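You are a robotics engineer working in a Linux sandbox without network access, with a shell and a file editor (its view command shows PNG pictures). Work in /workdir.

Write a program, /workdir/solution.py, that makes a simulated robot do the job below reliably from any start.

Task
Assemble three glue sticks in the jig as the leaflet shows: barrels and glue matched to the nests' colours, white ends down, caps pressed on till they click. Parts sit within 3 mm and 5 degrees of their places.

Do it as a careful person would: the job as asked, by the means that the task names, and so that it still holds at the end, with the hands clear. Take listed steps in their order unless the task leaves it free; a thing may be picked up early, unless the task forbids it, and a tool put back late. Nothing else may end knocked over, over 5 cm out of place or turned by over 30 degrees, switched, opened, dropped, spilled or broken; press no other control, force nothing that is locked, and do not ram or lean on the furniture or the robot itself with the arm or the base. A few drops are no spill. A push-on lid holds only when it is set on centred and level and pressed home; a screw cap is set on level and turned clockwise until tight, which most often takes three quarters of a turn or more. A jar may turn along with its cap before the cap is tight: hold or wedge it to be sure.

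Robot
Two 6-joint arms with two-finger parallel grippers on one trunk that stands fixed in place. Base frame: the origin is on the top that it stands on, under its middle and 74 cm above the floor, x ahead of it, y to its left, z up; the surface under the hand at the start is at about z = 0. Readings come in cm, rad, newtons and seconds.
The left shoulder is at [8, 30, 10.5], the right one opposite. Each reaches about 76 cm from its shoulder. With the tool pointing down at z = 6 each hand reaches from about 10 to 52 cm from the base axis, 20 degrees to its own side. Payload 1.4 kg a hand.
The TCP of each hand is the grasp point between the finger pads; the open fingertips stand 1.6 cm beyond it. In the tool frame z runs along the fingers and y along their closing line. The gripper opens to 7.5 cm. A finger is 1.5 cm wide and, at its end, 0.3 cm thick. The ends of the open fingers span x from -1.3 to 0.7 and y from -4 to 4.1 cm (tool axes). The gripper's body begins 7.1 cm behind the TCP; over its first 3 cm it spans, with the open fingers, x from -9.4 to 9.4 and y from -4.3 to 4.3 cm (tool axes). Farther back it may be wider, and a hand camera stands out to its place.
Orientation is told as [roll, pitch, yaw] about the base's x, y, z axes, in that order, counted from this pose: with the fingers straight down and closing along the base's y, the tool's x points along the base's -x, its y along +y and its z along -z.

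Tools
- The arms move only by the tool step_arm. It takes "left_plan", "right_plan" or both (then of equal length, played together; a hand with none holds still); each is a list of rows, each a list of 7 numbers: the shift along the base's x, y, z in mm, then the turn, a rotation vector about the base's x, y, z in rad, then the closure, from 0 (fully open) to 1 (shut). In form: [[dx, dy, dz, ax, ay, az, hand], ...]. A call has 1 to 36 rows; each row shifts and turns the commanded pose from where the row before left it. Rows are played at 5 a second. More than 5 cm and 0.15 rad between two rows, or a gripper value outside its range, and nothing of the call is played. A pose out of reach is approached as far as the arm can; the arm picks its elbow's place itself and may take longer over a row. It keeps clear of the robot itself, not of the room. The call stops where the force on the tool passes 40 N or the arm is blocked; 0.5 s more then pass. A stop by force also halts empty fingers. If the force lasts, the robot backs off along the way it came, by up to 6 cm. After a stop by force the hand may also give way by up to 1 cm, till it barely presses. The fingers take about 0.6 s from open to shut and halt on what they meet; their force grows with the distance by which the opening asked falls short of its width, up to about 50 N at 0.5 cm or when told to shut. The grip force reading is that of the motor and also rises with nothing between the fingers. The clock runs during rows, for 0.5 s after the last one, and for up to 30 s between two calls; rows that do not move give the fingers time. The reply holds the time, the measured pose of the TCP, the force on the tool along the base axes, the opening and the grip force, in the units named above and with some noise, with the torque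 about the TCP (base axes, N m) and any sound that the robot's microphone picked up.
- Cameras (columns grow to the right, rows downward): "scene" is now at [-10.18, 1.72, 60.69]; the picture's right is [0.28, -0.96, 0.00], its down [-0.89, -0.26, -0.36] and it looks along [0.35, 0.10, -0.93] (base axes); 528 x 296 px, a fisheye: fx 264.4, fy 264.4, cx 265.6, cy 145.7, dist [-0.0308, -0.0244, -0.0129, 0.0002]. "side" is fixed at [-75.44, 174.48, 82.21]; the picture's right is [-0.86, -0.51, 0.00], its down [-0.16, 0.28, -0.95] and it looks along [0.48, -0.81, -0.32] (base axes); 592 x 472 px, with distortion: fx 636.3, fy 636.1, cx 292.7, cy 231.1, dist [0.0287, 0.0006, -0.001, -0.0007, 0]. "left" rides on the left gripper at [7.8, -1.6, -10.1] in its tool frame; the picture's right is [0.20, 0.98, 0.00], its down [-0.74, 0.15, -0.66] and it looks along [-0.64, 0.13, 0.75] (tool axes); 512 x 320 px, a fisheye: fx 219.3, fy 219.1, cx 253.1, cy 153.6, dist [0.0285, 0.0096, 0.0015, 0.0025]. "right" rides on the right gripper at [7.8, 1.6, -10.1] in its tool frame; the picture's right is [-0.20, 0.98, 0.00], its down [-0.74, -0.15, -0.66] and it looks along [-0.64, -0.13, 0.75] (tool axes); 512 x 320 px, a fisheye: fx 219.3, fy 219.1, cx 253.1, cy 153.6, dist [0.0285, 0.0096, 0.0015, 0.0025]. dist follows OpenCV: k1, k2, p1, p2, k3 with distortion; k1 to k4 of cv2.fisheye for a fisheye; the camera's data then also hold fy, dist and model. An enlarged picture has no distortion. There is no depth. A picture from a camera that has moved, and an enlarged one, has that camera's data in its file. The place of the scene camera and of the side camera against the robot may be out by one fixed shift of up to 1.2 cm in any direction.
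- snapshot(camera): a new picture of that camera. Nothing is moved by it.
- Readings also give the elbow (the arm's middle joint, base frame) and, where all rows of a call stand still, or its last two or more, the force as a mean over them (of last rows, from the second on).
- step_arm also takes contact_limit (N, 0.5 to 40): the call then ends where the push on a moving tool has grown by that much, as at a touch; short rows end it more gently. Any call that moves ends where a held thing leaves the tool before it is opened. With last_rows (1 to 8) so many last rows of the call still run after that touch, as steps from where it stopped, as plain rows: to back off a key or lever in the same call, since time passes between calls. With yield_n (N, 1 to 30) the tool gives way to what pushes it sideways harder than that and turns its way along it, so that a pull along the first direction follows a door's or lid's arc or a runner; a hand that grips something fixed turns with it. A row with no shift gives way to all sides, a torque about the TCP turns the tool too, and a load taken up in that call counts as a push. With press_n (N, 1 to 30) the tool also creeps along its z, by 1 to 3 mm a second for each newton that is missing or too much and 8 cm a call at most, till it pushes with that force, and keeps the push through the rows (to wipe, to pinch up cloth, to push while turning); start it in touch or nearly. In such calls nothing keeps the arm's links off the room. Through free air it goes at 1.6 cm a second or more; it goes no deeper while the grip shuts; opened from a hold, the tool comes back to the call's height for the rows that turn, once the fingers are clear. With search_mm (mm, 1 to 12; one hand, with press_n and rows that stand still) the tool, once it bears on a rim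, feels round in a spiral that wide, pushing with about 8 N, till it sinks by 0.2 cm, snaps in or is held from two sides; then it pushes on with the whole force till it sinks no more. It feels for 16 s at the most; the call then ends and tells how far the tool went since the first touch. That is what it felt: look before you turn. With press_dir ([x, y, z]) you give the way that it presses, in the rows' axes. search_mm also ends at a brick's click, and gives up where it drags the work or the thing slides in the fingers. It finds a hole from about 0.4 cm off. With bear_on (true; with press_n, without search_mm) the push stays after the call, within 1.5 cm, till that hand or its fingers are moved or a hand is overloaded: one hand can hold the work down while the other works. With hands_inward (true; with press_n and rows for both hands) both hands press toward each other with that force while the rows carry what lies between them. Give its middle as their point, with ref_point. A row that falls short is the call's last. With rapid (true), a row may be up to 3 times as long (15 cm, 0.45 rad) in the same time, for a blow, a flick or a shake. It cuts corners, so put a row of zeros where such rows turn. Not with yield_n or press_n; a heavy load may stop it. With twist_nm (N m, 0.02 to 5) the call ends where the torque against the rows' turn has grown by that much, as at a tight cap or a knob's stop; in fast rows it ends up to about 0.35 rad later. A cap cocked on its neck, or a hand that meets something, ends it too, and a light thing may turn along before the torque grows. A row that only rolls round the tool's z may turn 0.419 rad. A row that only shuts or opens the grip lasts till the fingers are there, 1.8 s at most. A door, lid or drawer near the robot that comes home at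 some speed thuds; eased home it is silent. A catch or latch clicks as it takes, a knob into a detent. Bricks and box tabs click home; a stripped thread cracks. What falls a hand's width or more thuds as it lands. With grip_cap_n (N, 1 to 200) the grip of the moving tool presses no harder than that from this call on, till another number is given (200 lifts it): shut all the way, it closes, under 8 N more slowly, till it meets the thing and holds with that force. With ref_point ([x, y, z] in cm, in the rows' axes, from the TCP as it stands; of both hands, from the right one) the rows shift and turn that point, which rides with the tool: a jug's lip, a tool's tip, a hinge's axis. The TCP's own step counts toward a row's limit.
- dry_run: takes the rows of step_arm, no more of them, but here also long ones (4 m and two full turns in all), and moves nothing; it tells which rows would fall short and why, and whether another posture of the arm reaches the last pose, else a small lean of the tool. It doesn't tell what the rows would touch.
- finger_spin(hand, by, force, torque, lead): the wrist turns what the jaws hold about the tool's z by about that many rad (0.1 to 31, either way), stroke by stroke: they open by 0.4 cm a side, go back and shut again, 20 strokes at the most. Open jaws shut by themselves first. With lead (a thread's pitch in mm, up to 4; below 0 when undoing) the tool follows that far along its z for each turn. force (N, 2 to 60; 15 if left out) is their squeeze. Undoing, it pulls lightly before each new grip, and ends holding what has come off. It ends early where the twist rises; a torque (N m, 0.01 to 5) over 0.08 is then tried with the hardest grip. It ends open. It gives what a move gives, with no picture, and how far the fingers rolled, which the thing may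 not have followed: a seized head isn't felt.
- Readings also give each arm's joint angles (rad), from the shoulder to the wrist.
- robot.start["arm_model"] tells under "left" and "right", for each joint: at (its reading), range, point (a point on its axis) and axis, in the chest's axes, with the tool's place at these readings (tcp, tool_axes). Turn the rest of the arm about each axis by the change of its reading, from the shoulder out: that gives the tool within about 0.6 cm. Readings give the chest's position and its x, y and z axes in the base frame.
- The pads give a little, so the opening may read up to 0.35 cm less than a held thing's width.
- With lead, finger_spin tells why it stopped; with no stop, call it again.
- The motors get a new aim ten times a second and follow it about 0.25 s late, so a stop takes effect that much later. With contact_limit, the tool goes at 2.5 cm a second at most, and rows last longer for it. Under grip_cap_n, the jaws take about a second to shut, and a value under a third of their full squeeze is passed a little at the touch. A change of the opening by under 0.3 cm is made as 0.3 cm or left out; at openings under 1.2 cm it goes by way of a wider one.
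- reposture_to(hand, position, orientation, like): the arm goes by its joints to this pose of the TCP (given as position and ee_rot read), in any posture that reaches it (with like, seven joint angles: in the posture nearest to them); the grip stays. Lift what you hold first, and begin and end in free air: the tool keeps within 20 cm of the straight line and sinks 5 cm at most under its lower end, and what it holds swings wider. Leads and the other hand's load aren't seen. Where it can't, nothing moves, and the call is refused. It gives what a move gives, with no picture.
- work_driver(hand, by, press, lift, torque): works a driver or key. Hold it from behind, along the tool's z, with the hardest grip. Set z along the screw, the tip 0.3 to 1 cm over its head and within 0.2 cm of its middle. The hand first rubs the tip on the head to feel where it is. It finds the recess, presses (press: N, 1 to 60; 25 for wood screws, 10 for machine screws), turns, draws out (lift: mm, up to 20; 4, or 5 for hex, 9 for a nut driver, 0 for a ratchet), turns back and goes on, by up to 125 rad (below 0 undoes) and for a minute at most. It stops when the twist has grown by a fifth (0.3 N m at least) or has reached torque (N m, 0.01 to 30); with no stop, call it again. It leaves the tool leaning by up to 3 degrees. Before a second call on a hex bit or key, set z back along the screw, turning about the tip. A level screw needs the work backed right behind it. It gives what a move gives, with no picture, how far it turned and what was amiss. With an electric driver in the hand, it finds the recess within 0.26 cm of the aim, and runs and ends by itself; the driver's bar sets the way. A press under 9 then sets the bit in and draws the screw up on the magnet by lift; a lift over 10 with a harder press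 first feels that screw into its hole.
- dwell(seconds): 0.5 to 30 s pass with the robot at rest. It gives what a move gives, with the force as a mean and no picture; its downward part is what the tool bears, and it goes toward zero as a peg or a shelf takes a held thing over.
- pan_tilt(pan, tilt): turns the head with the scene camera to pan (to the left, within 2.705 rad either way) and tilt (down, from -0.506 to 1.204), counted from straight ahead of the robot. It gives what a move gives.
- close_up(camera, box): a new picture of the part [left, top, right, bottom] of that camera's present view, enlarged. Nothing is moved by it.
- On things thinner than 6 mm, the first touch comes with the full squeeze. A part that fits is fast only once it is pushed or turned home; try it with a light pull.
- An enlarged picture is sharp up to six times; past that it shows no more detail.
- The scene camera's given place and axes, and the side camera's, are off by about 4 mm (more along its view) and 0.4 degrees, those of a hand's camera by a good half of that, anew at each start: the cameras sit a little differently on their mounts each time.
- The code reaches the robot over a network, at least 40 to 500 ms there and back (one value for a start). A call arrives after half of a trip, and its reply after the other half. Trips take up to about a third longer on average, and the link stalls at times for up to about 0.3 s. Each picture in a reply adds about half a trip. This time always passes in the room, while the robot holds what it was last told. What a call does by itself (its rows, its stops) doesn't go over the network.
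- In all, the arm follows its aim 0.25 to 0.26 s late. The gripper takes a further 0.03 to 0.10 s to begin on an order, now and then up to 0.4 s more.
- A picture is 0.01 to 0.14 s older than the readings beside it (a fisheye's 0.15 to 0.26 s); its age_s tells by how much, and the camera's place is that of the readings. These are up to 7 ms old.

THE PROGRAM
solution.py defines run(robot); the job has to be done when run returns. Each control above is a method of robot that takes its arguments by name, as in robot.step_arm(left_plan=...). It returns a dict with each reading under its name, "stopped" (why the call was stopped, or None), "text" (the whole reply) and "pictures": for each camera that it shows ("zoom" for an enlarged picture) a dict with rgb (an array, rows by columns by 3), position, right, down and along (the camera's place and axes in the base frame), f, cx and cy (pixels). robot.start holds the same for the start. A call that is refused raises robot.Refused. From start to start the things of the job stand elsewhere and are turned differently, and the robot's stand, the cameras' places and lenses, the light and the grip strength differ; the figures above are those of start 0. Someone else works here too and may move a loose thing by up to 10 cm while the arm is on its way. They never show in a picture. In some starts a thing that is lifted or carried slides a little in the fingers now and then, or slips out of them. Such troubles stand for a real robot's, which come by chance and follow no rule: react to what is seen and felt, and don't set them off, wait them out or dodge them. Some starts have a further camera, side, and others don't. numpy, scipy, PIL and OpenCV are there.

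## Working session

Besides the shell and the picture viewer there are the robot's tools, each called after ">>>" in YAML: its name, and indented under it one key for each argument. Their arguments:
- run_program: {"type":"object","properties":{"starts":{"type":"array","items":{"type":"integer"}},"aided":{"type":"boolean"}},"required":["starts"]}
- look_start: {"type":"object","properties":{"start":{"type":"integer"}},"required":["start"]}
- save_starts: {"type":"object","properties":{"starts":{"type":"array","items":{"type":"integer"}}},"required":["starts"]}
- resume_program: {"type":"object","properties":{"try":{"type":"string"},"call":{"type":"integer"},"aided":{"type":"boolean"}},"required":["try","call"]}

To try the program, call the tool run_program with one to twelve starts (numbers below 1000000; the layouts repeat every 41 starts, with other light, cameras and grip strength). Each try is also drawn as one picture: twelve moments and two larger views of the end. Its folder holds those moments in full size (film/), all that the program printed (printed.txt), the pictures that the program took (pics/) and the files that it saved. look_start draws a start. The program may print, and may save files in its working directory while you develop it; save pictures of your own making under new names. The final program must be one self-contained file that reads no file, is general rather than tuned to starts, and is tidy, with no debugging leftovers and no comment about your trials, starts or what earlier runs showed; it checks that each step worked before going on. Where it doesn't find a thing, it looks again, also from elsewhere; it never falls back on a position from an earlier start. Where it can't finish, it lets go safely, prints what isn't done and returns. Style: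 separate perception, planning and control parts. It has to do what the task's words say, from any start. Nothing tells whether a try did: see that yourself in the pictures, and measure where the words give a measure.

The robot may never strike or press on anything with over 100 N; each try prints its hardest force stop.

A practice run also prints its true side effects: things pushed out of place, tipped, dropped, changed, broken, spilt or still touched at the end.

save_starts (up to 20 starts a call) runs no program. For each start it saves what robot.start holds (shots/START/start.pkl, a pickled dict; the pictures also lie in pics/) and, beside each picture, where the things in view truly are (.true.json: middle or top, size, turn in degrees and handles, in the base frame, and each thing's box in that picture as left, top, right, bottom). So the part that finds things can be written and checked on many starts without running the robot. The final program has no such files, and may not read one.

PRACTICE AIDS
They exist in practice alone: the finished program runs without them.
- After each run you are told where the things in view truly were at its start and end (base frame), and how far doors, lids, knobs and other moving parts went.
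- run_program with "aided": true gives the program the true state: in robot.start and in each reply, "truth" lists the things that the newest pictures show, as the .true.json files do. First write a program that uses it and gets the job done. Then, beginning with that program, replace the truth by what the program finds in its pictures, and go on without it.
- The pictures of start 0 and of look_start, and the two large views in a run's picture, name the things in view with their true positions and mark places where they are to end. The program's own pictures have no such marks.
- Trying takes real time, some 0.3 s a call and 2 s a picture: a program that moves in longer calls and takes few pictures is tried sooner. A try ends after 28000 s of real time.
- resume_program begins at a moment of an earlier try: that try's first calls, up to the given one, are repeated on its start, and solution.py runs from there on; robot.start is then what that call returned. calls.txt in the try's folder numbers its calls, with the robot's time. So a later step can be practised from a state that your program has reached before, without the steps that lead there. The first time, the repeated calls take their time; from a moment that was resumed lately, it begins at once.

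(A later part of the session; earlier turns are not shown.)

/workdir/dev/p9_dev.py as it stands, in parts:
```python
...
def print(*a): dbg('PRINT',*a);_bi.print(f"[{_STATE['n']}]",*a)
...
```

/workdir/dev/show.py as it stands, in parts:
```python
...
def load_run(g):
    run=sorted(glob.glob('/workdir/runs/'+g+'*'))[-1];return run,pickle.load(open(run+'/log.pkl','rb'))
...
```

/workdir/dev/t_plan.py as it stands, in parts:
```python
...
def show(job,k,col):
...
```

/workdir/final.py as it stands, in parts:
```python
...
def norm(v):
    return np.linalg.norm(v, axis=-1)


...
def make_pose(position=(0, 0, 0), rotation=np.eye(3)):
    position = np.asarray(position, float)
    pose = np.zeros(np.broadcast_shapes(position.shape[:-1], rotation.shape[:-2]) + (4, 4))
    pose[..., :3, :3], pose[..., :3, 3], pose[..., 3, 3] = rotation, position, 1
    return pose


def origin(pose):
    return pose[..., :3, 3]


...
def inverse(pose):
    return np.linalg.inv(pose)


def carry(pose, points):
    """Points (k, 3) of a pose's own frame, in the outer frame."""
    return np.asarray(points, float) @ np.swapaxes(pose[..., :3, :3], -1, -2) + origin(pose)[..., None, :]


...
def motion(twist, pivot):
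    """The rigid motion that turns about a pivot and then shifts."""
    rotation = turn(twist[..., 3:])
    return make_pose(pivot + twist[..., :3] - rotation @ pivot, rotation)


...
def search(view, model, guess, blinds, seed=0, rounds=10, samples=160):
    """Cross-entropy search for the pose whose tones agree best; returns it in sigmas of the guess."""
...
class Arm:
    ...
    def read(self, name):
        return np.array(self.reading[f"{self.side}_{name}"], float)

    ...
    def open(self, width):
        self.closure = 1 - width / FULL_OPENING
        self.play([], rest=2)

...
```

```bash
cd /workdir; cat dev/p9_dev.py dev/build.sh dev/sum.py dev/seg.sh dev/calls.py dev/track.py dev/multi.py dev/t_plan.py; ls dev runs | head -120
```

```text
# ---------------- development wrapper (not part of the final program) ----------------
import pickle as _pk, builtins as _bi, traceback as _tb, sys as _sys
np.set_printoptions(precision=2,suppress=True,linewidth=220)
_out=open('out.txt','w');_LOG=dict(calls=[],fits=[]);_STATE=dict(n=0,t=0.0,truth=None,pic=None)
def dbg(*a): _bi.print(f"[{_STATE['n']:4d} {_STATE['t']:5.0f}]",*a,file=_out,flush=True)
def print(*a): dbg('PRINT',*a);_bi.print(f"[{_STATE['n']}]",*a)
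_STD=('clock','left_','right_','chest','head pan')
class _Rec:
    def __init__(s,robot): s._r=robot;s.start=robot.start;s.Refused=robot.Refused
    def __getattr__(s,name):
        f=getattr(s._r,name)
        def call(**kw):
            r=f(**kw);_STATE['n']+=1;_STATE['t']=r.get('clock',_STATE['t'])
            if r.get('truth'): _STATE['truth']=r['truth']
            pics={k:{a:b for a,b in v.items() if a!='rgb'} for k,v in r.get('pictures',{}).items()}
            if pics: _STATE['k']=_STATE.get('k',-1)+1;_STATE['pic']=(_STATE['n'],_STATE['k'],list(pics.values())[0])
            _LOG['calls'].append((_STATE['n'],name,kw,{k:v for k,v in r.items() if k not in('pictures','arm_model')},pics))
            ex=[l for l in r['text'].split('\n') if not l.startswith(_STD) and 'joints allow' not in l and l.strip()]
            if ex and not pics: dbg('   >>',name,' | '.join(ex)[:400])
            return r
        return call
_View_init=View.__init__
def _vi(s,picture,pose,gains): _View_init(s,picture,pose,gains);s.pic=_STATE['pic'];s.gains=gains;s.truth=_STATE['truth']
View.__init__=_vi
_RM_init=RoundModel.__init__
def _ri(s,kind,colour): _RM_init(s,kind,colour);s.key=(kind,colour)
RoundModel.__init__=_ri
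def _true_part(truth,kind,colour,near):
    c=[t for t in truth or [] if t['name'].endswith(kind.split()[-1]) and (colour is None or t['name'].startswith(colour))]
    return min(c,key=lambda t:norm(np.array(t['centre'])-near)) if c else None
_locate=locate
def locate(view,model,guess,blinds=(),effort=5):
    S=_locate(view,model,guess,blinds,effort);key=getattr(model,'key',None) or ('jig',model.colours);who=_sys._getframe(1).f_code.co_name
    _LOG['fits'].append(dict(who=who,pic=view.pic,pose=view.pose,gains=view.gains,key=key,guess=(guess.pose,guess.pivot,guess.spread),
        blinds=[(b.normals.astype('f4'),b.offsets.astype('f4')) for b in blinds_near(view,model,guess,blinds)],result=vars(S),truth=view.truth,t=_STATE['t']))
    tw=twist_between(guess.pose,S.pose);extra=''
    if key[0]=='jig' and who=='find_jig': _STATE['J']=S.pose
    if key[0]!='jig':
        c=origin(S.pose)+model.shape.length/2*axis_of(S.pose);t=_true_part(view.truth,*key,c)
        extra=f' centre {c} tilt {np.degrees(angle_between(axis_of(S.pose),UP)):.1f}'
        if t: extra+=f" true {t['centre']} {t['tilt']}"
    if who!='find' or S.merit>0.95: dbg(f"  {'ok ' if S.sure else 'NO '}{who} {key[0]} {key[1] if key[0]!='jig' else ''} like {S.likeness:.2f} sup {S.support:.2f} n {S.count} d {tw[:3]} {np.degrees(norm(tw[3:])):.1f}deg{extra}")
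    return S
def _trace(cls,name,show=lambda s,a,r:''):
    f=getattr(cls,name)
    def g(s,*a,**k):
        try: r=f(s,*a,**k)
        except Setback as e: dbg(f'{name} raised',e);raise
        dbg(name,show(s,a,r));return r
    setattr(cls,name,g)
_trace(Lookout,'find_jig',lambda s,a,r:(r,s.bench and origin(s.bench.jig),s.bench and round(s.bench.jig[1,0],4),s.bench and s.bench.jig_model.colours,s.head.camera.gains,origin(s.head.error)))
_trace(Lookout,'survey',lambda s,a,r:(f'leaflet {None if s.bench.leaflet is None else np.r_[origin(s.bench.leaflet)[:2],np.degrees(s.bench.leaflet[1,0])]} spots {len(s.staging)} '+'; '.join(f'{p} {p.centre.round(1)}' for p in s.bench.loose)))
_trace(Hand,'calibrate',lambda s,a,r:(np.degrees(s.arm.calibration.values[:6]),s.arm.camera.gains))
_trace(Hand,'take',lambda s,a,r:f'{s.arm.side} {a[0]} cost {a[1].cost:.1f} w {s.arm.width} gamma {np.degrees(angle_between(-axis_of(s.in_tool),UP)):.0f} in_tool {origin(s.in_tool)}')
_trace(Hand,'line_up',lambda s,a,r:f'off {origin(s.held().pose)-s.mouth(a[0])} tilt {np.degrees(angle_between(axis_of(s.held().pose),UP)):.1f} shift {s.shift} in_tool {origin(s.in_tool)}')
_trace(Hand,'lower',lambda s,a,r:f'{s.part.kind} {"set down" if a[0][2]<1.5 else "insert"} short {r:.2f} off {origin(s.held().pose)-a[0]} F {s.arm.read("force")}')
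_trace(Hand,'rock',lambda s,a,r:f'foot {origin(s.held().pose)}')
_trace(Hand,'press',lambda s,a,r:f'{r} foot {origin(s.held().pose)-s.shift} Fmax {max(c[3][s.arm.side+"_force"][2] for c in _LOG["calls"][-18:] if c[1]=="step_arm")} F {s.arm.read("force")}')
_trace(Hand,'set_down',lambda s,a,r:f'{origin(a[0])} {axis_of(a[0])}')
_trace(Bench,'place',lambda s,a,r:f'{a[0]} {a[1]}')
_trace(Job,'check_seat',lambda s,a,r:f'{a[0]} {a[1]}')
_trace(Job,'choose_transfer',lambda s,a,r:f'{r[0]} {r[0].centre} {r[1].side} cost {r[1].cost:.1f} stage {None if r[2] is None else (origin(r[2]),axis_of(r[2]))}')
_settle=Arm.settle
def _st(s,target,point,*a,**k):
    n=_STATE['n'];_settle(s,target,point,*a,**k);dbg('    settle',_STATE['n']-n,'calls, off mm',10*(carry(s.pose,[point])-carry(target,[point]))[0],f'{np.degrees(norm(s.miss(target)[3:])):.1f}deg')
Arm.settle=_st
_run=run
def run(robot):
    _LOG['start']={k:v for k,v in robot.start.items() if k!='pictures'};_LOG['start']['pictures']={k:{a:(b if a!='rgb' else np.zeros(np.shape(b)[:2]+(0,))) for a,b in v.items()} for k,v in robot.start['pictures'].items()}
    try: _run(_Rec(robot))
    except Exception:
        dbg(_tb.format_exc());_bi.print(_tb.format_exc()[-900:])
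    finally: _pk.dump(_LOG,open('log.pkl','wb'))
#!/bin/bash
cd /workdir/dev
cat p1_base.py p2_see.py p2b_survey.py p3_plan.py p4_ctrl.py p5_task.py > ../final.py
if [ "$1" = final ]; then cp ../final.py ../solution.py; else cat ../final.py p9_dev.py > ../solution.py; fi
python3 -m py_compile ../solution.py && wc -l ../solution.py
import sys,glob,re
for g in sys.argv[1:]:
  for run in sorted(glob.glob('/workdir/runs/'+g+'*')):
    L=open(run+'/out.txt').read().split('\n');L=[l for l in L if l.strip()]
    cnt=lambda p:sum(bool(re.search(p,l)) for l in L)
    print('==',run.split('/')[-1],L[-1][:13],'relay',cnt(r'\] set_down \['),'rock',cnt(r'\] rock'),'lineups',cnt(r'\] line_up off'),'NO',cnt(r'  NO (?!find )'),
      'snapF',[re.search(r'Fmax ([\d.-]+)',l).group(1) for l in L if '] press' in l],'costs',[re.search(r'cost ([\d.]+)',l).group(1) for l in L if 'choose_transfer' in l and 'cost' in l])
    for l in L:
        if 'PRINT' in l or ('>>' in l and 'snap' not in l) or 'Traceback' in l or 'Error' in l or re.search(r'  NO (?!find )',l): print('   ',l[:170])
#!/bin/bash
# seg.sh RUN a b [exclude-regex]
awk -v a=$2 -v b=$3 '{n=substr($0,2,4)+0; if (n>=a&&n<=b) print}' /workdir/runs/$1/out.txt | grep -v "ok find \|NO find \|${4:-zzzz}" | cut -c1-${W:-165}
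exec(open('/workdir/dev/show.py').read().split("if __name__")[0])
run,L=load_run(sys.argv[1]);a,b=int(sys.argv[2]),int(sys.argv[3])
for n,name,kw,r,pics in L['calls']:
    if a<=n<=b and name=='step_arm':
        s='left' if 'left_plan' in kw else 'right';rows=np.array(kw[s+'_plan'])
        ex=[l for l in r['text'].split('\n') if not l.startswith(('clock','left_','right_','chest','head pan')) and 'joints allow' not in l and l.strip()]
        print(n,s[0],len(rows),rows[:,:3].sum(0).round(1),(rows[:,3:6].sum(0)*57.3).round(1),'pos',np.array(r[s+'_position']),'rot',(np.array(r[s+'_ee_rot'])*57.3).round(1),'F',np.array(r[s+'_force']),'w',r[s+'_grip_width'],' '.join(ex)[:60])
    elif a<=n<=b: print(n,name)
# python3 dev/track.py RUN name a b : true places of a thing over the calls
import pickle,sys,glob
L=pickle.load(open(glob.glob('/workdir/runs/'+sys.argv[1])[0]+'/log.pkl','rb'));last=None
for n,name,kw,r,pics in L['calls']:
    if int(sys.argv[3])<=n<=int(sys.argv[4]) and r.get('truth'):
        t=[(t['centre'],t['tilt'],t.get('yaw',t.get('turn'))) for t in r['truth'] if sys.argv[2] in t['name']]
        if t!=last: print(n,r.get('clock'),name,t);last=t
# python3 dev/multi.py size cols run:n[:who][,n] ...   (R=1 refits)
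exec(open('/workdir/dev/show.py').read().split("if __name__")[0])
size,cols=int(sys.argv[1]),int(sys.argv[2]);ims=[]
for a in sys.argv[3:]:
    g,ns,*who=a.split(':');run,L=load_run(g+'*' if '_' not in g else g)
    ex=[r for r in glob.glob('/workdir/runs/'+g)]
    if ex: run=ex[0];L=pickle.load(open(run+'/log.pkl','rb'))
    for n in map(int,ns.split(',')):
        fs=[f for f in L['fits'] if f['pic'][0]==n and (not who or f['who'].startswith(who[0]))]
        if not fs:
            ks=[c[0] for c in L['calls'] if c[4]];k=min(range(len(ks)),key=lambda k:abs(ks[k]-n));im=cv2.imread(pic_files(run)[k]);s=size/max(im.shape[:2]);im=cv2.resize(im,None,fx=s,fy=s,interpolation=cv2.INTER_AREA);o=np.zeros((size,size,3),'u1');o[:im.shape[0],:im.shape[1]]=im[:size,:size];cv2.putText(o,str(ks[k]),(3,13),0,0.45,(0,0,255));ims.append(o);continue
        f=max(fs,key=lambda f:Sighting(**f['result']).merit) if fs[0]['who']=='find' else fs[0]
        v,m,gg,bl=rebuild(run,f);S=locate(v,m,gg,bl) if os.environ.get('R') else Sighting(**f['result'])
        ims.append(overlay(v,[(m,S.pose,(0,0,255) if S.sure else (255,0,255))],bl,size,f"{g[4:]} {n} {f['who']}\nl{S.likeness:.2f} s{S.support:.2f} n{S.count}"))
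sheet(ims,min(cols,len(ims)))
exec(open('/workdir/dev/devlib.py').read());exec(load_parts('p1_base','p2_see','p2b_survey','p3_plan','p4_ctrl','p5_task'))
np.set_printoptions(precision=1,suppress=True,linewidth=200)
class R: pass
def world(i):
    r=R();r.start=s=pickle.load(open(f'/workdir/shots/{i}/start.pkl','rb'));T=truth(i);job=Job(r)
    yj=[t for t in T if t['name']=='blue stick barrel'][0]['centre'][1]-29
    bench=job.lookout.bench=Bench(make_pose([28,yj,0]),('yellow','purple','blue'))
    lf=[t for t in T if t['name']=='leaflet'];lf=lf[0] if lf else dict(centre=[50,yj,0],yaw=-90)
    yaw=np.radians(lf['yaw']+90);bench.leaflet=make_pose(np.array([*lf['centre'][:2],0])-9.65*heading(yaw),turn(yaw*UP))
    for t in T:
        k=t['name'].split()[-1];c=np.array(t['centre'])
        if k in SHAPES:
            ax=EX if k=='barrel' else UP
            bench.add(Part(k,t['name'].split()[0] if k!='cap' else None,axial_pose(c-SHAPES[k].length/2*ax,ax)))
    L,Rr=job.arms.values();job.hands={'left':Hand(L,Rr,bench),'right':Hand(Rr,L,bench)}
    for a in job.arms.values():
        j=np.array(s[a.side+'_joint angles'],float);j[a.chain.used]=a.posture(Arm.REARED);a.reading=dict(s,**{a.side+'_joint angles':j})
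    spots=carry(bench.jig,grid((-16,13,4),(-36,45,4),(0,1)));rack=Solid.box(bench.jig,(-5,6),(18,40),(0,1))
    d=np.min([o.distance(spots+.2*UP) for o in [rack]+bench.obstacles()+[a.body.mount for a in job.arms.values()]],0);job.lookout.staging=spots[d>6.5]
    return job,bench,yj
def show(job,k,col):
    t=time.time()
    try: p,tr,st=job.choose_transfer(k,col,0)
    except Setback: return None,' NONE'
    ip=inverse(p.pose)@tr.grasp;g=np.degrees(angle_between(axis_of(ip),-UP));o=f' {tr.side[0]}{tr.cost:3.1f},h{ip[2,3]:.0f},{g:2.0f}'
    if st is not None:
        bench=job.bench;bench.remove(p);q=p.moved_to(st);bench.loose.append(q);others=[x for x in bench.loose if x.kind=='cap' and x is not q and k=='cap']
        for x in others: bench.remove(x)
        p,o2=show(job,k,col);o+='R'+o2[1:];bench.loose+=others
    return p,o
if __name__=='__main__':
  for i in map(int,sys.argv[1:]):
    job,bench,yj=world(i);out=f'{i:2d} yj{yj:4.0f}';t0=time.time()
    for k in KINDS:
        for col in ('yellow','purple','blue'):
            if not bench.loose_for(k,col): out+=' unseen';bench.place(k,col);continue
            p,o=show(job,k,col);out+=o
            bench.remove(p or bench.loose_for(k,col)[0]);bench.place(k,col)
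        out+=' |'
    print(out,round(time.time()-t0),flush=True)
dev:
build.sh
calls.py
devlib.py
ds.py
e1.py
e2.py
e3.py
e4.py
e5.py
exp_base.py
jigfit.py
kin0.py
mont.py
multi.py
p1_base.py
p2_see.py
p2b_survey.py
p3_plan.py
p4_ctrl.py
p5_task.py
p9_dev.py
seg.sh
show.py
sub.py
sum.py
t_acc.py
t_bar.py
t_dark.py
t_dark2.py
t_fall.py
t_jig.py
t_lag.py
t_mouth.py
t_neg.py
t_plan.py
t_press.py
t_prof.py
t_round.py
t_shape.py
t_survey.py
t_zoom.py
track.py
vis0.py

runs:
002_start1
005_start0
006_start0
007_start0
007_start13
007_start17
008_start17
009_start17
010_start17
011_start17
012_start0
012_start1
012_start12
012_start19
012_start2
012_start29
012_start3
012_start33
012_start34
012_start39
012_start4
012_start5
013_start0
013_start17
014_start1
014_start2
015_start24
015_start34
015_start5
015_start9
016_start12
016_start20
016_start29
016_start31
016_start39
016_start8
```

```bash
cd /workdir; W=200 dev/seg.sh 016_start12 0 135 "settle"; cat dev/show.py | head -60
```

```text
[   5    10]   ok find_jig jig  like 1.00 sup 0.94 n 567 d [-0.24 -0.22  0.28] 0.2deg
[   5    10] find_jig (np.True_, array([27.8, 20.1,  0. ]), np.float64(0.0001), ('yellow', 'purple', 'blue'), array([1.  , 0.99, 1.01], dtype=float32), array([ 0.  ,  0.  , -0.28]))
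[  10    10] survey leaflet [38.82 27.47 -5.16] spots 11 yellow barrel [28.7 42.6  2.5]; blue barrel [28.8 49.2  2.4]; yellow core [13.2 -6.2  4.7]; purple core [ 14.5 -12.1   4.7]; blue core [11.9 -0
[  12    35]   ok calibrate jig  like 1.00 sup 0.93 n 549 d [ 0.64 -1.67  0.27] 3.8deg
[  14    38]   ok calibrate jig  like 1.00 sup 0.90 n 528 d [-0.07  0.04 -0.12] 0.2deg
[  16    42]   ok calibrate jig  like 0.93 sup 0.90 n 508 d [-0.01 -0.08  0.21] 0.3deg
[  16    42] calibrate (array([-0.25,  0.12, -0.34,  2.44,  1.11, -2.32]), array([0.98, 0.98, 1.04], dtype=float32))
[  19    52]   ok calibrate jig  like 0.95 sup 0.94 n 528 d [ 0.38 -1.27 -0.4 ] 2.9deg
[  21    55]   ok calibrate jig  like 0.99 sup 0.95 n 533 d [-0.05 -0.18 -0.46] 1.4deg
[  23    57]   ok calibrate jig  like 0.99 sup 0.95 n 550 d [-0.17 -0.22 -0.4 ] 0.7deg
[  23    57] calibrate (array([ 0.85,  0.69, -0.41, -1.71,  1.68, -1.44]), array([0.99, 0.98, 1.03], dtype=float32))
[  25    63] survey leaflet [38.82 27.47 -5.16] spots 11 yellow barrel [28.7 42.6  2.5]; blue barrel [28.8 49.2  2.4]; yellow core [13.2 -6.2  4.7]; purple core [ 14.5 -12.1   4.7]; blue core [11.9 -0
[  25    63] choose_transfer blue barrel [28.81 49.19  2.39] left cost 1.5 stage (array([ 23.8 , -10.7 ,   1.65]), array([-0., -1.,  0.]))
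[  28    82]   ok sight barrel blue like 0.93 sup 0.80 n 183 d [-0.6   0.86  0.33] 0.5deg centre [28.2  50.08  2.73] tilt 90.3 true [28.9, 49.0, 2.6] 91
[  30    84]   ok sight barrel blue like 0.94 sup 0.84 n 192 d [-0.02  0.01 -0.01] 0.0deg centre [28.19 50.1   2.72] tilt 90.3 true [28.9, 49.0, 2.6] 91
[  35    92]   ok measure_grip barrel blue like 0.83 sup 0.73 n 146 d [0.04 0.2  0.08] 0.1deg centre [28.29 50.43  7.45] tilt 90.4 true [29.0, 49.4, 7.4] 90
[  35    92] take left blue barrel cost 1.5 w 3.14 gamma 110 in_tool [ 5.02  0.2  -1.3 ]
[  37    99]   NO measure_grip barrel blue like 0.58 sup 0.34 n 68 d [-0.03  0.03  0.3 ] 1.3deg centre [ 24.82 -14.89   8.74] tilt 88.8 true [25.4, -14.3, 5.1] 36
[  38    99]   ok measure_grip barrel blue like 0.99 sup 0.90 n 155 d [ 0.39 -2.59 -6.5 ] 56.7deg centre [ 24.98 -15.19   6.16] tilt 33.5 true [25.4, -14.3, 5.1] 36
[  39    99]   ok measure_grip barrel blue like 0.99 sup 0.87 n 151 d [-0.01 -0.01 -0.  ] 0.3deg centre [ 24.96 -15.17   6.17] tilt 33.3 true [25.4, -14.3, 5.1] 36
[  39    99] set_down raised the blue barrel cannot be brought there with this grip
[  39    99] PRINT Setback: the blue barrel cannot be brought there with this grip
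[  41   104] set_down raised the blue barrel cannot be brought there with this grip
[  43   108]   ok measure_grip barrel blue like 0.83 sup 0.71 n 122 d [-0.    0.01 -0.1 ] 0.1deg centre [15.79  8.27  9.72] tilt 1.1 true [16.2, 8.4, 9.5] 1
[  49   115] lower barrel set down short 1.37 off [ 0.16 -0.7   1.37] F [ 0.8 -1.5  1.7]
[  51   118] set_down [15.8  8.1  0. ] [0. 0. 1.]
[  51   118] check_seat barrel blue
[  54   122] survey leaflet [38.82 27.47 -5.16] spots 7 yellow barrel [28.7 42.6  2.5]; yellow core [13.2 -6.2  4.7]; purple core [ 14.5 -12.1   4.7]; blue core [11.9 -0.4  4.7]; cap [ 38.8 -16.4   1.
[  54   122] choose_transfer blue barrel [15.8  8.1  5.2] left cost 0.1 stage None
[  55   127] take raised the left arm finds no free way
[  55   127] PRINT Setback: the left arm finds no free way
[  55   127] check_seat barrel blue
[  56   127] survey leaflet [38.82 27.47 -5.16] spots 7 yellow barrel [28.7 42.6  2.5]; yellow core [13.2 -6.2  4.7]; purple core [ 14.5 -12.1   4.7]; blue core [11.9 -0.4  4.7]; cap [ 38.8 -16.4   1.
[  56   127] choose_transfer blue barrel [15.8  8.1  5.2] left cost 0.8 stage None
[  57   132] take raised the left arm finds no free way
[  57   132] PRINT Setback: the left arm finds no free way
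[  57   132] check_seat barrel blue
[  58   132] survey leaflet [38.82 27.47 -5.16] spots 7 yellow barrel [28.7 42.6  2.5]; yellow core [13.2 -6.2  4.7]; purple core [ 14.5 -12.1   4.7]; blue core [11.9 -0.4  4.7]; cap [ 38.8 -16.4   1.
[  58   132] choose_transfer purple barrel [28.85 55.76  2.31] left cost 4.2 stage None
[  61   140]   ok sight barrel purple like 0.94 sup 0.83 n 167 d [-0.88  0.83  0.6 ] 0.5deg centre [27.97 56.63  2.92] tilt 90.1 true [28.9, 55.5, 2.6] 91
[  63   142]   ok sight barrel purple like 0.95 sup 0.87 n 198 d [-0.04  0.04  0.04] 0.1deg centre [27.92 56.67  2.94] tilt 90.3 true [28.9, 55.5, 2.6] 91
[  68   150]   ok measure_grip barrel purple like 0.63 sup 0.60 n 88 d [ 0.12  0.25 -0.08] 0.5deg centre [28.35 56.98  7.46] tilt 71.3 true [29.3, 55.9, 7.1] 72
[  68   150] take left purple barrel cost 4.2 w 3.14 gamma 65 in_tool [4.36 0.25 2.74]
[  70   155]   ok measure_grip barrel purple like 0.59 sup 0.59 n 88 d [ 0.09 -0.12 -0.15] 2.1deg centre [27.91 20.48 12.7 ] tilt 2.3 true [28.2, 20.3, 12.7] 2
[  71   155]   ok measure_grip barrel purple like 0.57 sup 0.51 n 84 d [ 0.02 -0.02  0.  ] 0.2deg centre [27.92 20.48 12.7 ] tilt 2.4 true [28.2, 20.3, 12.7] 2
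[  71   155]   ok find_mouth jig  like 0.24 sup 0.94 n 255 d [-0.06  0.09  0.03] 0.2deg
[  80   165]   NO measure_grip barrel purple like 0.58 sup 0.50 n 82 d [-0.03  0.01 -0.01] 0.2deg centre [27.77 20.2  10.8 ] tilt 0.5 true [28.1, 20.0, 10.8] 0
[  81   165]   ok measure_grip barrel purple like 0.58 sup 0.54 n 89 d [-0.03  0.01  0.  ] 0.1deg centre [27.77 20.2  10.81] tilt 0.6 true [28.1, 20.0, 10.8] 0
[  81   165]   ok find_mouth jig  like 0.62 sup 0.88 n 311 d [-0.04  0.   -0.04] 0.2deg
[  90   174]   ok measure_grip barrel purple like 0.57 sup 0.52 n 85 d [-0.03  0.01  0.02] 0.2deg centre [27.62 20.2   9.72] tilt 0.7 true [28.0, 20.0, 9.7] 0
[  90   174]   ok find_mouth jig  like 0.77 sup 0.84 n 324 d [-0.04 -0.03  0.02] 0.1deg
[  90   174] line_up off [-0.02  0.    0.52] tilt 0.7 shift [-0.16  0.04  0.  ] in_tool [4.42 0.24 2.91]
[  94   179] lower barrel insert short 0.10 off [-0.03 -0.1   0.1 ] F [-0.2  1.4  0.9]
[  97   182]   ok seen_in_seat barrel purple like 0.84 sup 0.84 n 113 d [0.1  0.2  0.02] 0.1deg centre [27.74 20.32  6.42] tilt 0.1 true [28.0, 20.0, 6.4] 0
[  98   186] place barrel purple
[  99   186] survey leaflet [38.82 27.47 -5.16] spots 7 yellow barrel [28.7 42.6  2.5]; yellow core [13.2 -6.2  4.7]; purple core [ 14.5 -12.1   4.7]; blue core [11.9 -0.4  4.7]; cap [ 38.8 -16.4   1.
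[  99   186] choose_transfer yellow barrel [28.74 42.6   2.52] left cost 1.5 stage (array([18.6 ,  0.1 ,  1.65]), array([1., 0., 0.]))
[ 102   202]   NO sight barrel yellow like 0.23 sup 0.21 n 48 d [-0.51 -0.35  0.09] 6.9deg centre [28.19 42.75  2.24] tilt 94.6 true [29.1, 42.6, 2.0] 90
[ 102   202] take raised the yellow barrel is not where it was
[ 102   202] PRINT Setback: the yellow barrel is not where it was
[ 107   210]   NO seen_in_seat barrel yellow like 0.00 sup 0.06 n 13 d [ 0.04 -0.07 -0.07] 0.3deg centre [27.85 27.5   6.33] tilt 0.3 true [29.1, 42.6, 2.0] 90
[ 107   210] check_seat barrel yellow
[ 109   210] survey leaflet [38.82 27.47 -5.16] spots 7 yellow core [13.2 -6.2  4.7]; purple core [ 14.5 -12.1   4.7]; blue core [11.9 -0.4  4.7]; cap [ 38.8 -16.4   1.7]; cap [ 35.2 -11.6   1.7]; blu
[ 109   210] choose_transfer yellow barrel [28.9  42.69  2.02] left cost 13.7 stage (array([ 23.8 , -21.1 ,   1.65]), array([0., 1., 0.]))
[ 112   229]   NO sight barrel yellow like 0.93 sup 0.40 n 110 d [-0.93  0.51  0.38] 3.2deg centre [27.95 43.21  2.12] tilt 92.9 true [29.1, 42.6, 2.0] 90
[ 112   229] take raised the yellow barrel is not where it was
[ 112   229] PRINT Setback: the yellow barrel is not where it was
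[ 116   236]   NO seen_in_seat barrel yellow like 0.00 sup 0.09 n 18 d [-0.04 -0.05 -0.42] 0.2deg centre [27.75 27.54  5.98] tilt 0.2 true [29.1, 42.6, 2.0] 90
[ 116   236] check_seat barrel yellow
[ 118   236] survey leaflet [38.82 27.47 -5.16] spots 7 yellow core [13.2 -6.2  4.7]; purple core [ 14.5 -12.1   4.7]; blue core [11.9 -0.4  4.7]; cap [ 38.8 -16.4   1.7]; cap [ 35.2 -11.6   1.7]; blu
[ 118   236] choose_transfer raised no hand can bring the yellow barrel to the jig
[ 118   236] PRINT Setback: no hand can bring the yellow barrel to the jig
[ 118   236] check_seat barrel yellow
[ 119   236] survey leaflet [38.82 27.47 -5.16] spots 7 yellow core [13.2 -6.2  4.7]; purple core [ 14.5 -12.1   4.7]; blue core [11.9 -0.4  4.7]; cap [ 38.8 -16.4   1.7]; cap [ 35.2 -11.6   1.7]; blu
[ 119   236] choose_transfer blue barrel [15.8  8.1  5.2] right cost 1.3 stage None
[ 120   254] take raised the right arm finds no free way
[ 120   254] PRINT Setback: the right arm finds no free way
[ 120   254] check_seat barrel blue
[ 121   254] survey leaflet [38.82 27.47 -5.16] spots 7 yellow core [13.2 -6.2  4.7]; purple core [ 14.5 -12.1   4.7]; blue core [11.9 -0.4  4.7]; cap [ 38.8 -16.4   1.7]; cap [ 35.2 -11.6   1.7]; blu
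[ 121   254] choose_transfer blue barrel [15.8  8.1  5.2] right cost 0.9 stage None
[ 122   259] take raised the right arm finds no free way
[ 122   259] PRINT Setback: the right arm finds no free way
[ 122   259] check_seat barrel blue
[ 123   259] survey leaflet [38.82 27.47 -5.16] spots 7 yellow core [13.2 -6.2  4.7]; purple core [ 14.5 -12.1   4.7]; blue core [11.9 -0.4  4.7]; cap [ 38.8 -16.4   1.7]; cap [ 35.2 -11.6   1.7]; blu
[ 123   259] choose_transfer blue barrel [15.8  8.1  5.2] right cost 3.4 stage None
[ 126   270]   ok sight barrel blue like 0.86 sup 0.78 n 216 d [ 0.17 -0.5  -0.  ] 0.2deg centre [15.99  7.59  5.2 ] tilt 0.2 true [16.4, 7.5, 5.2] 0
[ 128   271]   ok sight barrel blue like 0.82 sup 0.80 n 221 d [ 0.18 -0.02 -0.02] 0.1deg centre [16.18  7.57  5.18] tilt 0.3 true [16.4, 7.5, 5.2] 0
[ 133   280]   ok measure_grip barrel blue like 0.83 sup 0.83 n 94 d [-0.02 -0.09  0.17] 0.6deg centre [16.33  7.54  9.86] tilt 1.3 true [16.5, 7.5, 9.9] 1
[ 133   280] take right blue barrel cost 3.4 w 3.14 gamma 26 in_tool [ 2.15 -0.05  4.55]
[ 135   283]   ok measure_grip barrel blue like 0.86 sup 0.79 n 112 d [ 0.12 -0.06 -0.01] 0.2deg centre [27.75 12.45 13.1 ] tilt 0.3 true [28.1, 12.4, 13.3] 1
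# python3 dev/show.py RUNGLOB [filter-expr] [size] [cols] [refit]
exec(open('/workdir/dev/devlib.py').read());exec(load_parts('p1_base','p2_see','p2b_survey','p3_plan'))
np.set_printoptions(precision=2,suppress=True,linewidth=200)
_S=Sighting
def Sighting(*a,**k):
    if k: k.setdefault('surprise',0)
    return _S(*a,**k)
def load_run(g):
    run=sorted(glob.glob('/workdir/runs/'+g+'*'))[-1];return run,pickle.load(open(run+'/log.pkl','rb'))
def pic_files(run):
    num=lambda p:int(os.path.basename(p).split('_')[0])
    return sorted([p for p in glob.glob(run+'/pics/*.png') if num(p)>0],key=num)
def rebuild(run,f):
    n,k,meta=f['pic'];pic=dict(meta,rgb=cv2.imread(pic_files(run)[k])[:,:,::-1].copy())
    v=View(pic,f['pose'],f['gains']);m=JigModel(f['key'][1]) if f['key'][0]=='jig' else RoundModel(*f['key'])
    g=Guess(f['guess'][0],[],[],f['guess'][1]);g.spread=f['guess'][2];bl=[]
    for nn,oo in f['blinds']:
        b=Solid.__new__(Solid);b.normals,b.offsets=nn,oo;bl.append(b)
    return v,m,g,bl
if __name__=='__main__':
    run,L=load_run(sys.argv[1]);flt=sys.argv[2] if len(sys.argv)>2 else 'True';size=int(sys.argv[3]) if len(sys.argv)>3 else 320;cols=int(sys.argv[4]) if len(sys.argv)>4 else 1600//size
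    ims=[]
    for f in L['fits']:
        S=Sighting(**f['result']);n=f['pic'][0];who=f['who'];kind,colour=f['key'];sure=S.sure
        if not eval(flt): continue
        v,m,g,bl=rebuild(run,f)
        if len(sys.argv)>5: S=locate(v,m,g,bl)
        ims.append(overlay(v,[(m,S.pose,(0,0,255) if S.sure else (255,0,255))],bl,size,f"{n} {who} {kind}\nl{S.likeness:.2f} s{S.support:.2f} n{S.count}"))
    print(len(ims));sheet(ims[:30],min(cols,len(ims)))
```

```bash
cd /workdir; python3 dev/calls.py 016_start12 31 37; python3 dev/track.py 016_start12 "yellow stick barrel" 0 110; cat > /tmp/p1.py <<'EOF'
exec(open('/workdir/dev/show.py').read().split("if __name__")[0])
run,L=load_run(sys.argv[1]);N=int(sys.argv[2])
prev=[c for c in L['calls'] if c[0]<N and c[1]=='step_arm'][-1][3]
c=[c for c in L['calls'] if c[0]==N][0];s='left' if 'left_plan' in c[2] else 'right'
P=make_pose(prev[s+'_position'],Rotation.from_euler('xyz',prev[s+'_ee_rot']).as_matrix()@np.diag([-1.,1,-1]))
f=[f for f in L['fits'] if f['pic'][0]<N and f['who']=='measure_grip'][-1]
it=inverse(P)@f['result']['pose']
for row in c[2][s+'_plan']:
    row=np.array(row);P=motion(np.r_[row[:3]/10,row[3:6]],origin(P))@P;B=P@it
    print(origin(P).round(1),'foot',origin(B).round(1),'top',carry(B,[(0,0,10.4)])[0].round(1))
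EOF
python3 /tmp/p1.py 016_start12 36
```

```text
31 l 3 [  0.9   0.3 -34.5] [-0.  -0.2  0.6] pos [29.18 50.35  4.8 ] rot [  0.4 -22.3   1.2] F [-0.8  0.1  3. ] w 5.01 
32 l 1 [ -0.8  -1.1 -14. ] [ 0. -0.  0.] pos [29.03 50.29  3.4 ] rot [  0.3 -22.3   1.4] F [-0.9  0.2  2.3] w 5.01 
33 l 5 [0. 0. 0.] [0. 0. 0.] pos [29.03 50.    3.28] rot [ -0.6 -22.1   1.7] F [-0.7 -0.8 -1.1] w 3.14 
34 l 4 [ 0.4  2.2 50.7] [0.5 0.1 0.3] pos [29.14 50.35  8.01] rot [  0.  -22.1   1.8] F [-0.8 -1.3 -0.8] w 3.14 
35 close_up
36 l 24 [ -59.6 -668.7  -12.9] [ -5.2  -7.  -90.3] pos [ 24.23 -15.6    8.37] rot [  1.1 -21.7 -87.5] F [-3.3  8.4  2.3] w 3.14 
37 close_up
1 4.1 step_arm [([28.9, 42.5, 2.6], 91, -90.0)]
36 99.1 step_arm [([29.1, 42.6, 2.0], 90, 7.0)]
[29.8 49.6  8.4] foot [23.7 49.8  7.8] top [34.1 49.6  7.8]
[31.1 47.8  9.2] foot [25.1 48.4  8.6] top [35.4 47.6  8.6]
[32.8 45.  10.4] foot [26.8 46.   9.8] top [37.1 44.3  9.9]
[34.1 41.9 11.7] foot [28.3 43.5 11. ] top [38.3 40.9 11.2]
[35.  38.7 12.9] foot [29.4 40.8 12.2] top [39.2 37.3 12.5]
[35.6 35.5 14.2] foot [30.1 38.  13.4] top [39.5 33.6 13.8]
[35.7 32.1 15.5] foot [30.5 35.1 14.7] top [39.5 30.  15.1]
[35.3 28.8 16.8] foot [30.4 32.3 15.9] top [38.9 26.3 16.4]
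[34.6 25.6 18.1] foot [30.  29.5 17.2] top [37.9 22.8 17.7]
[33.4 22.5 19.4] foot [29.2 26.8 18.4] top [36.5 19.4 19. ]
[31.9 19.6 20.7] foot [28.  24.2 19.7] top [34.7 16.2 20.4]
[32.9 16.5 20.1] foot [29.5 21.4 19.2] top [35.4 12.9 19.7]
[33.9 13.2 19.2] foot [30.8 18.4 18.4] top [36.2  9.5 18.8]
[34.4  9.8 18.1] foot [31.7 15.2 17.4] top [36.4  6.  17.7]
[34.5  6.5 17. ] foot [32.1 12.  16.4] top [36.3  2.5 16.5]
[34.2  3.1 15.9] foot [32.1  8.8 15.2] top [35.7 -1.  15.4]
[33.5 -0.2 14.7] foot [31.7  5.6 14.1] top [34.8 -4.3 14.1]
[32.4 -3.3 13.4] foot [31.   2.6 12.8] top [33.5 -7.5 12.8]
[31.1 -6.3 12.1] foot [30.  -0.4 11.6] top [ 32.  -10.6  11.5]
[29.4 -9.2 10.8] foot [28.6 -3.2 10.3] top [ 30.1 -13.5  10.2]
[ 27.5 -11.9   9.4] foot [27.  -5.8  8.9] top [ 28.  -16.2   8.8]
[ 25.4 -14.4   8.1] foot [25.2 -8.3  7.6] top [ 25.7 -18.7   7.4]
[ 23.9 -15.9   7.1] foot [23.9 -9.8  6.6] top [ 24.1 -20.2   6.5]
[ 23.2 -16.5   6.7] foot [ 23.2 -10.5   6.2] top [ 23.3 -20.9   6.1]
```

```bash
cd /workdir; cat runs/016_start12/calls.txt | sed -n 30,40p | cut -c1-150; cat runs/016_start12/printed.txt | head -30; grep -n "measure_grip barrel\|take \|choose" runs/015_start9/out.txt | head -20 | cut -c1-190; python3 dev/track.py 015_start9 "barrel" 0 60 | cut -c1-200
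```

```text
30 84.6 s close_up
31 87.2 s step_arm
32 88.2 s step_arm
33 90.7 s step_arm
34 92.3 s step_arm
35 92.5 s close_up
36 99.1 s step_arm
37 99.3 s close_up
38 100.2 s close_up
39 100.7 s close_up
40 102.0 s step_arm
[39] Setback: the blue barrel cannot be brought there with this grip
[55] Setback: the left arm finds no free way
[57] Setback: the left arm finds no free way
[102] Setback: the yellow barrel is not where it was
[112] Setback: the yellow barrel is not where it was
[118] Setback: no hand can bring the yellow barrel to the jig
[120] Setback: the right arm finds no free way
[122] Setback: the right arm finds no free way
[156] Setback: no hand can bring the yellow barrel to the jig
[157] Setback: no hand can bring the yellow barrel to the jig
[158] Setback: no hand can bring the yellow barrel to the jig
[159] Setback: no hand can bring the yellow barrel to the jig
[321] Not done: the barrel of the yellow stick, the core of the yellow stick, the cap of the yellow stick.
29:[  25    60] choose_transfer blue barrel [28.61 24.61  2.41] left cost 1.5 stage (array([19.38, 19.1 ,  1.65]), array([-0.71, -0.71,  0.  ]))
34:[  38    93]   ok measure_grip barrel blue like 0.85 sup 0.84 n 153 d [-0.12  0.14 -0.15] 0.3deg centre [28.22 25.34  7.05] tilt 91.4 true [28.9, 24.2, 7.3] 91
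35:[  38    93] take left blue barrel cost 1.5 w 3.16 gamma 110 in_tool [ 5.25  0.14 -1.12]
36:[  40   100]   ok measure_grip barrel blue like 0.97 sup 0.84 n 155 d [ 0.02 -0.01 -0.05] 0.1deg centre [15.79 15.6   7.08] tilt 89.8 true [16.8, 15.3, 7.3] 90
41:[  50   117] choose_transfer blue barrel [15.7  15.42  1.65] left cost 1.2 stage None
46:[  60   137]   ok measure_grip barrel blue like 0.93 sup 0.89 n 118 d [-0.01 -0.23 -0.21] 0.5deg centre [16.28 15.53  5.58] tilt 90.3 true [16.9, 14.9, 5.8] 90
47:[  60   137] take left blue barrel cost 1.2 w 3.12 gamma 65 in_tool [4.24 0.16 2.79]
48:[  62   143]   ok measure_grip barrel blue like 0.66 sup 0.69 n 112 d [-0.02  0.08 -0.43] 0.8deg centre [ 27.49 -11.65  12.56] tilt 0.6 true [27.3, -12.1, 12.4] 1
51:[  71   154]   ok measure_grip barrel blue like 0.71 sup 0.68 n 113 d [ 0.01 -0.03  0.  ] 0.2deg centre [ 28.19 -12.03  11.04] tilt 0.2 true [28.0, -12.4, 10.9] 0
54:[  80   164]   ok measure_grip barrel blue like 0.71 sup 0.70 n 99 d [-0.05 -0.01  0.  ] 0.2deg centre [ 28.12 -12.11   9.69] tilt 0.3 true [28.0, -12.5, 9.6] 1
61:[  89   180] choose_transfer purple barrel [28.54 31.13  2.35] left cost 2.6 stage None
66:[  99   200] take raised the fingers missed the purple barrel
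72:[ 108   207] choose_transfer yellow barrel [28.66 18.1   2.47] left cost 1.5 stage (array([19.38, 19.1 ,  1.65]), array([-0.71, -0.71,  0.  ]))
77:[ 120   244]   ok measure_grip barrel yellow like 0.90 sup 0.84 n 167 d [-0.08  0.14 -0.12] 0.4deg centre [28.13 18.79  7.05] tilt 90.9 true [28.7, 17.7, 7.3] 91
78:[ 120   244] take left yellow barrel cost 1.5 w 3.16 gamma 105 in_tool [ 5.29  0.14 -0.64]
79:[ 122   251]   NO measure_grip barrel yellow like 0.60 sup 0.36 n 74 d [ 0.16  0.19 -0.01] 0.4deg centre [16.95 15.47  7.26] tilt 91.3 true [17.6, 14.6, 5.1] 34
80:[ 123   251]   ok measure_grip barrel yellow like 0.93 sup 0.51 n 93 d [-1.34 -1.6  -6.04] 42.4deg centre [16.3  14.67  4.78] tilt 48.7 true [17.6, 14.6, 5.1] 34
85:[ 136   275] choose_transfer purple barrel [28.52 31.11  2.39] left cost 2.7 stage None
90:[ 147   296] take raised the fingers missed the purple barrel
96:[ 153   302] choose_transfer yellow barrel [15.7  15.42  1.65] left cost 1.6 stage None
1 4.2 step_arm [([28.9, 17.5, 2.6], 91, -90.0), ([28.9, 30.5, 2.6], 91, -90.0), ([28.9, 24.0, 2.6], 91, -90.0)]
36 91.3 step_arm [([28.9, 17.5, 2.6], 91, -90.0), ([28.9, 30.5, 2.6], 91, -90.0), ([28.9, 24.1, 2.6], 91, -90.0)]
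37 93.0 step_arm [([28.9, 17.5, 2.6], 91, -90.0), ([28.9, 30.5, 2.6], 91, -90.0), ([28.9, 24.2, 7.3], 91, -90.0)]
39 99.7 step_arm [([28.9, 17.5, 2.6], 91, -90.0), ([28.9, 30.5, 2.6], 91, -90.0), ([16.9, 15.3, 7.3], 90, 135.0)]
40 None close_up [([28.9, 17.5, 2.6], 91, -90.0), ([28.9, 30.5, 2.6], 91, -90.0), ([16.8, 15.3, 7.3], 90, 135.0)]
41 102.3 step_arm [([28.9, 17.5, 2.6], 91, -90.0), ([28.9, 30.5, 2.6], 91, -90.0), ([16.8, 15.1, 2.8], 90, 135.0)]
42 103.6 step_arm [([28.9, 17.5, 2.6], 91, -90.0), ([28.9, 30.5, 2.6], 91, -90.0), ([16.8, 15.1, 2.3], 90, 135.0)]
43 104.8 step_arm [([28.9, 17.5, 2.6], 91, -90.0), ([28.9, 30.5, 2.6], 91, -90.0), ([16.7, 15.1, 1.7], 90, 134.0)]
44 105.9 step_arm [([28.9, 17.5, 2.6], 91, -90.0), ([28.9, 30.5, 2.6], 91, -90.0), ([16.8, 15.0, 1.7], 90, 134.0)]
45 107.2 step_arm [([28.9, 17.5, 2.6], 91, -90.0), ([28.9, 30.5, 2.6], 91, -90.0), ([16.8, 15.0, 1.6], 90, 135.0)]
47 110.2 step_arm [([28.9, 17.5, 2.6], 91, -90.0), ([28.9, 30.5, 2.6], 91, -90.0), ([16.8, 15.0, 1.7], 90, 135.0)]
58 135.6 step_arm [([28.9, 17.5, 2.6], 91, -90.0), ([28.9, 30.5, 2.6], 91, -90.0), ([16.9, 14.9, 1.6], 91, 135.0)]
59 137.3 step_arm [([28.9, 17.5, 2.6], 91, -90.0), ([28.9, 30.5, 2.6], 91, -90.0), ([16.9, 14.9, 5.8], 90, 135.0)]
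```

```bash
cd /workdir; cat > dev/slides.py <<'EOF'
import sys,glob,re,numpy as np
for g in sys.argv[1:]:
  for run in sorted(glob.glob('/workdir/runs/'+g+'*')):
    L=open(run+'/out.txt').read().split('\n');o=[]
    cur=None
    for l in L:
        m=re.search(r'choose_transfer (\w+ )?(barrel|core|cap) \[',l)
        if m: cur=[m.group(2)[:2],'']; o.append(cur)
        m=re.search(r'\] take \w+ .* gamma (\d+)',l)
        if m and cur: cur[0]+=m.group(1)
        m=re.search(r'\[ *(\d+) .*(ok|NO) measure_grip .* d \[(.*?)\] ([\d.]+)deg',l)
        if m and cur:
            d=np.linalg.norm(np.array(m.group(3).split(),float))
            if m.group(2)=='ok' and (d>0.7 or float(m.group(4))>5): cur[1]+=f'(@{m.group(1)} {d:.1f}cm {float(m.group(4)):.0f}d)'
        if 'PRINT' in l and cur:
            if 'slipped' in l: cur[1]+='(OUT)'
            if 'not seen in the f' in l: cur[1]+='(UNSEEN)'
            if 'missed' in l: cur[1]+='(MISS)'
    print(run.split('/')[-1],' '.join(a+b for a,b in o))
EOF
python3 dev/slides.py 012 013 014 015 016
```

```text
Traceback (most recent call last):
  File "/workdir/dev/slides.py", line 4, in <module>
    L=open(run+'/out.txt').read().split('\n');o=[]
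      ~~~~^^^^^^^^^^^^^^^^
FileNotFoundError: [Errno 2] No such file or directory: '/workdir/runs/012_start0/out.txt'
```

```bash
cd /workdir; sed -i "s#L=open(run+'/out.txt')#L=open(run+('/out.txt' if glob.glob(run+'/out.txt') else '/printed.txt'))#" dev/slides.py; python3 dev/slides.py 012 013 014 015 016
```

```text
012_start0 
012_start1 
012_start12 
012_start19 
012_start2 
012_start29 
012_start3 
012_start33 
012_start34 
012_start39 
012_start4 
012_start5 
013_start0 
013_start17 
014_start1 ba70 ba65 ba70 co25 co30 co30 ca20 ca ca ca ca ca ca ca ca ca ca ca ca ca ca25
014_start2 ba100 ba65 ba70 ba100 ba65 co34 co(OUT) co30 co29 ca20 ca20 ca20
015_start24 ba104 ba64 ba70(UNSEEN) ba100 ba65 ba104 ba66 co29 co30 co29 ca19 ca25 ca35
015_start34 ba70 ba70 ba(MISS) ba(MISS) ba(MISS) ba(MISS) ba89 ba70 co30 co30 co(OUT) co78 ca19 ca15 ca20
015_start5 ba110 ba60 ba73 ba110 ba ba95 ba65 co30 co(OUT) co35 co30 ca19 ca20 ca25
015_start9 ba110 ba65 ba(MISS) ba105(@123 6.4cm 42d) ba(MISS) ba65 ba(MISS) ba(MISS) ba70 co41 co(OUT) co54 co30 ca19 ca20 ca20
016_start12 ba110(@38 7.0cm 57d) ba ba ba65 ba ba ba ba ba26 co31 co30 ca20 ca20
016_start20 ba65 ba65 ba70 co36(@173 0.8cm 2d) co30 co30 ca19 ca19 ca20
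016_start29 ba100 ba58(@64 1.6cm 10d) ba100 ba59 ba95 ba60 co31(@248 2.0cm 5d) co30 co30 ca19 ca15 ca19
016_start31 ba64 ba65 ba99 ba65 co29 co30 co30 ca20 ca25 ca35
016_start39 ba70 ba65 ba70 co30 co(UNSEEN)(@212 2.2cm 3d) co30 co30 ca15 ca15 ca15
016_start8 ba70 ba64 ba69 ba69 ba85 ba70(@203 1.0cm 1d) co30 co5 co30 co41 ca20 ca20 ca19
```

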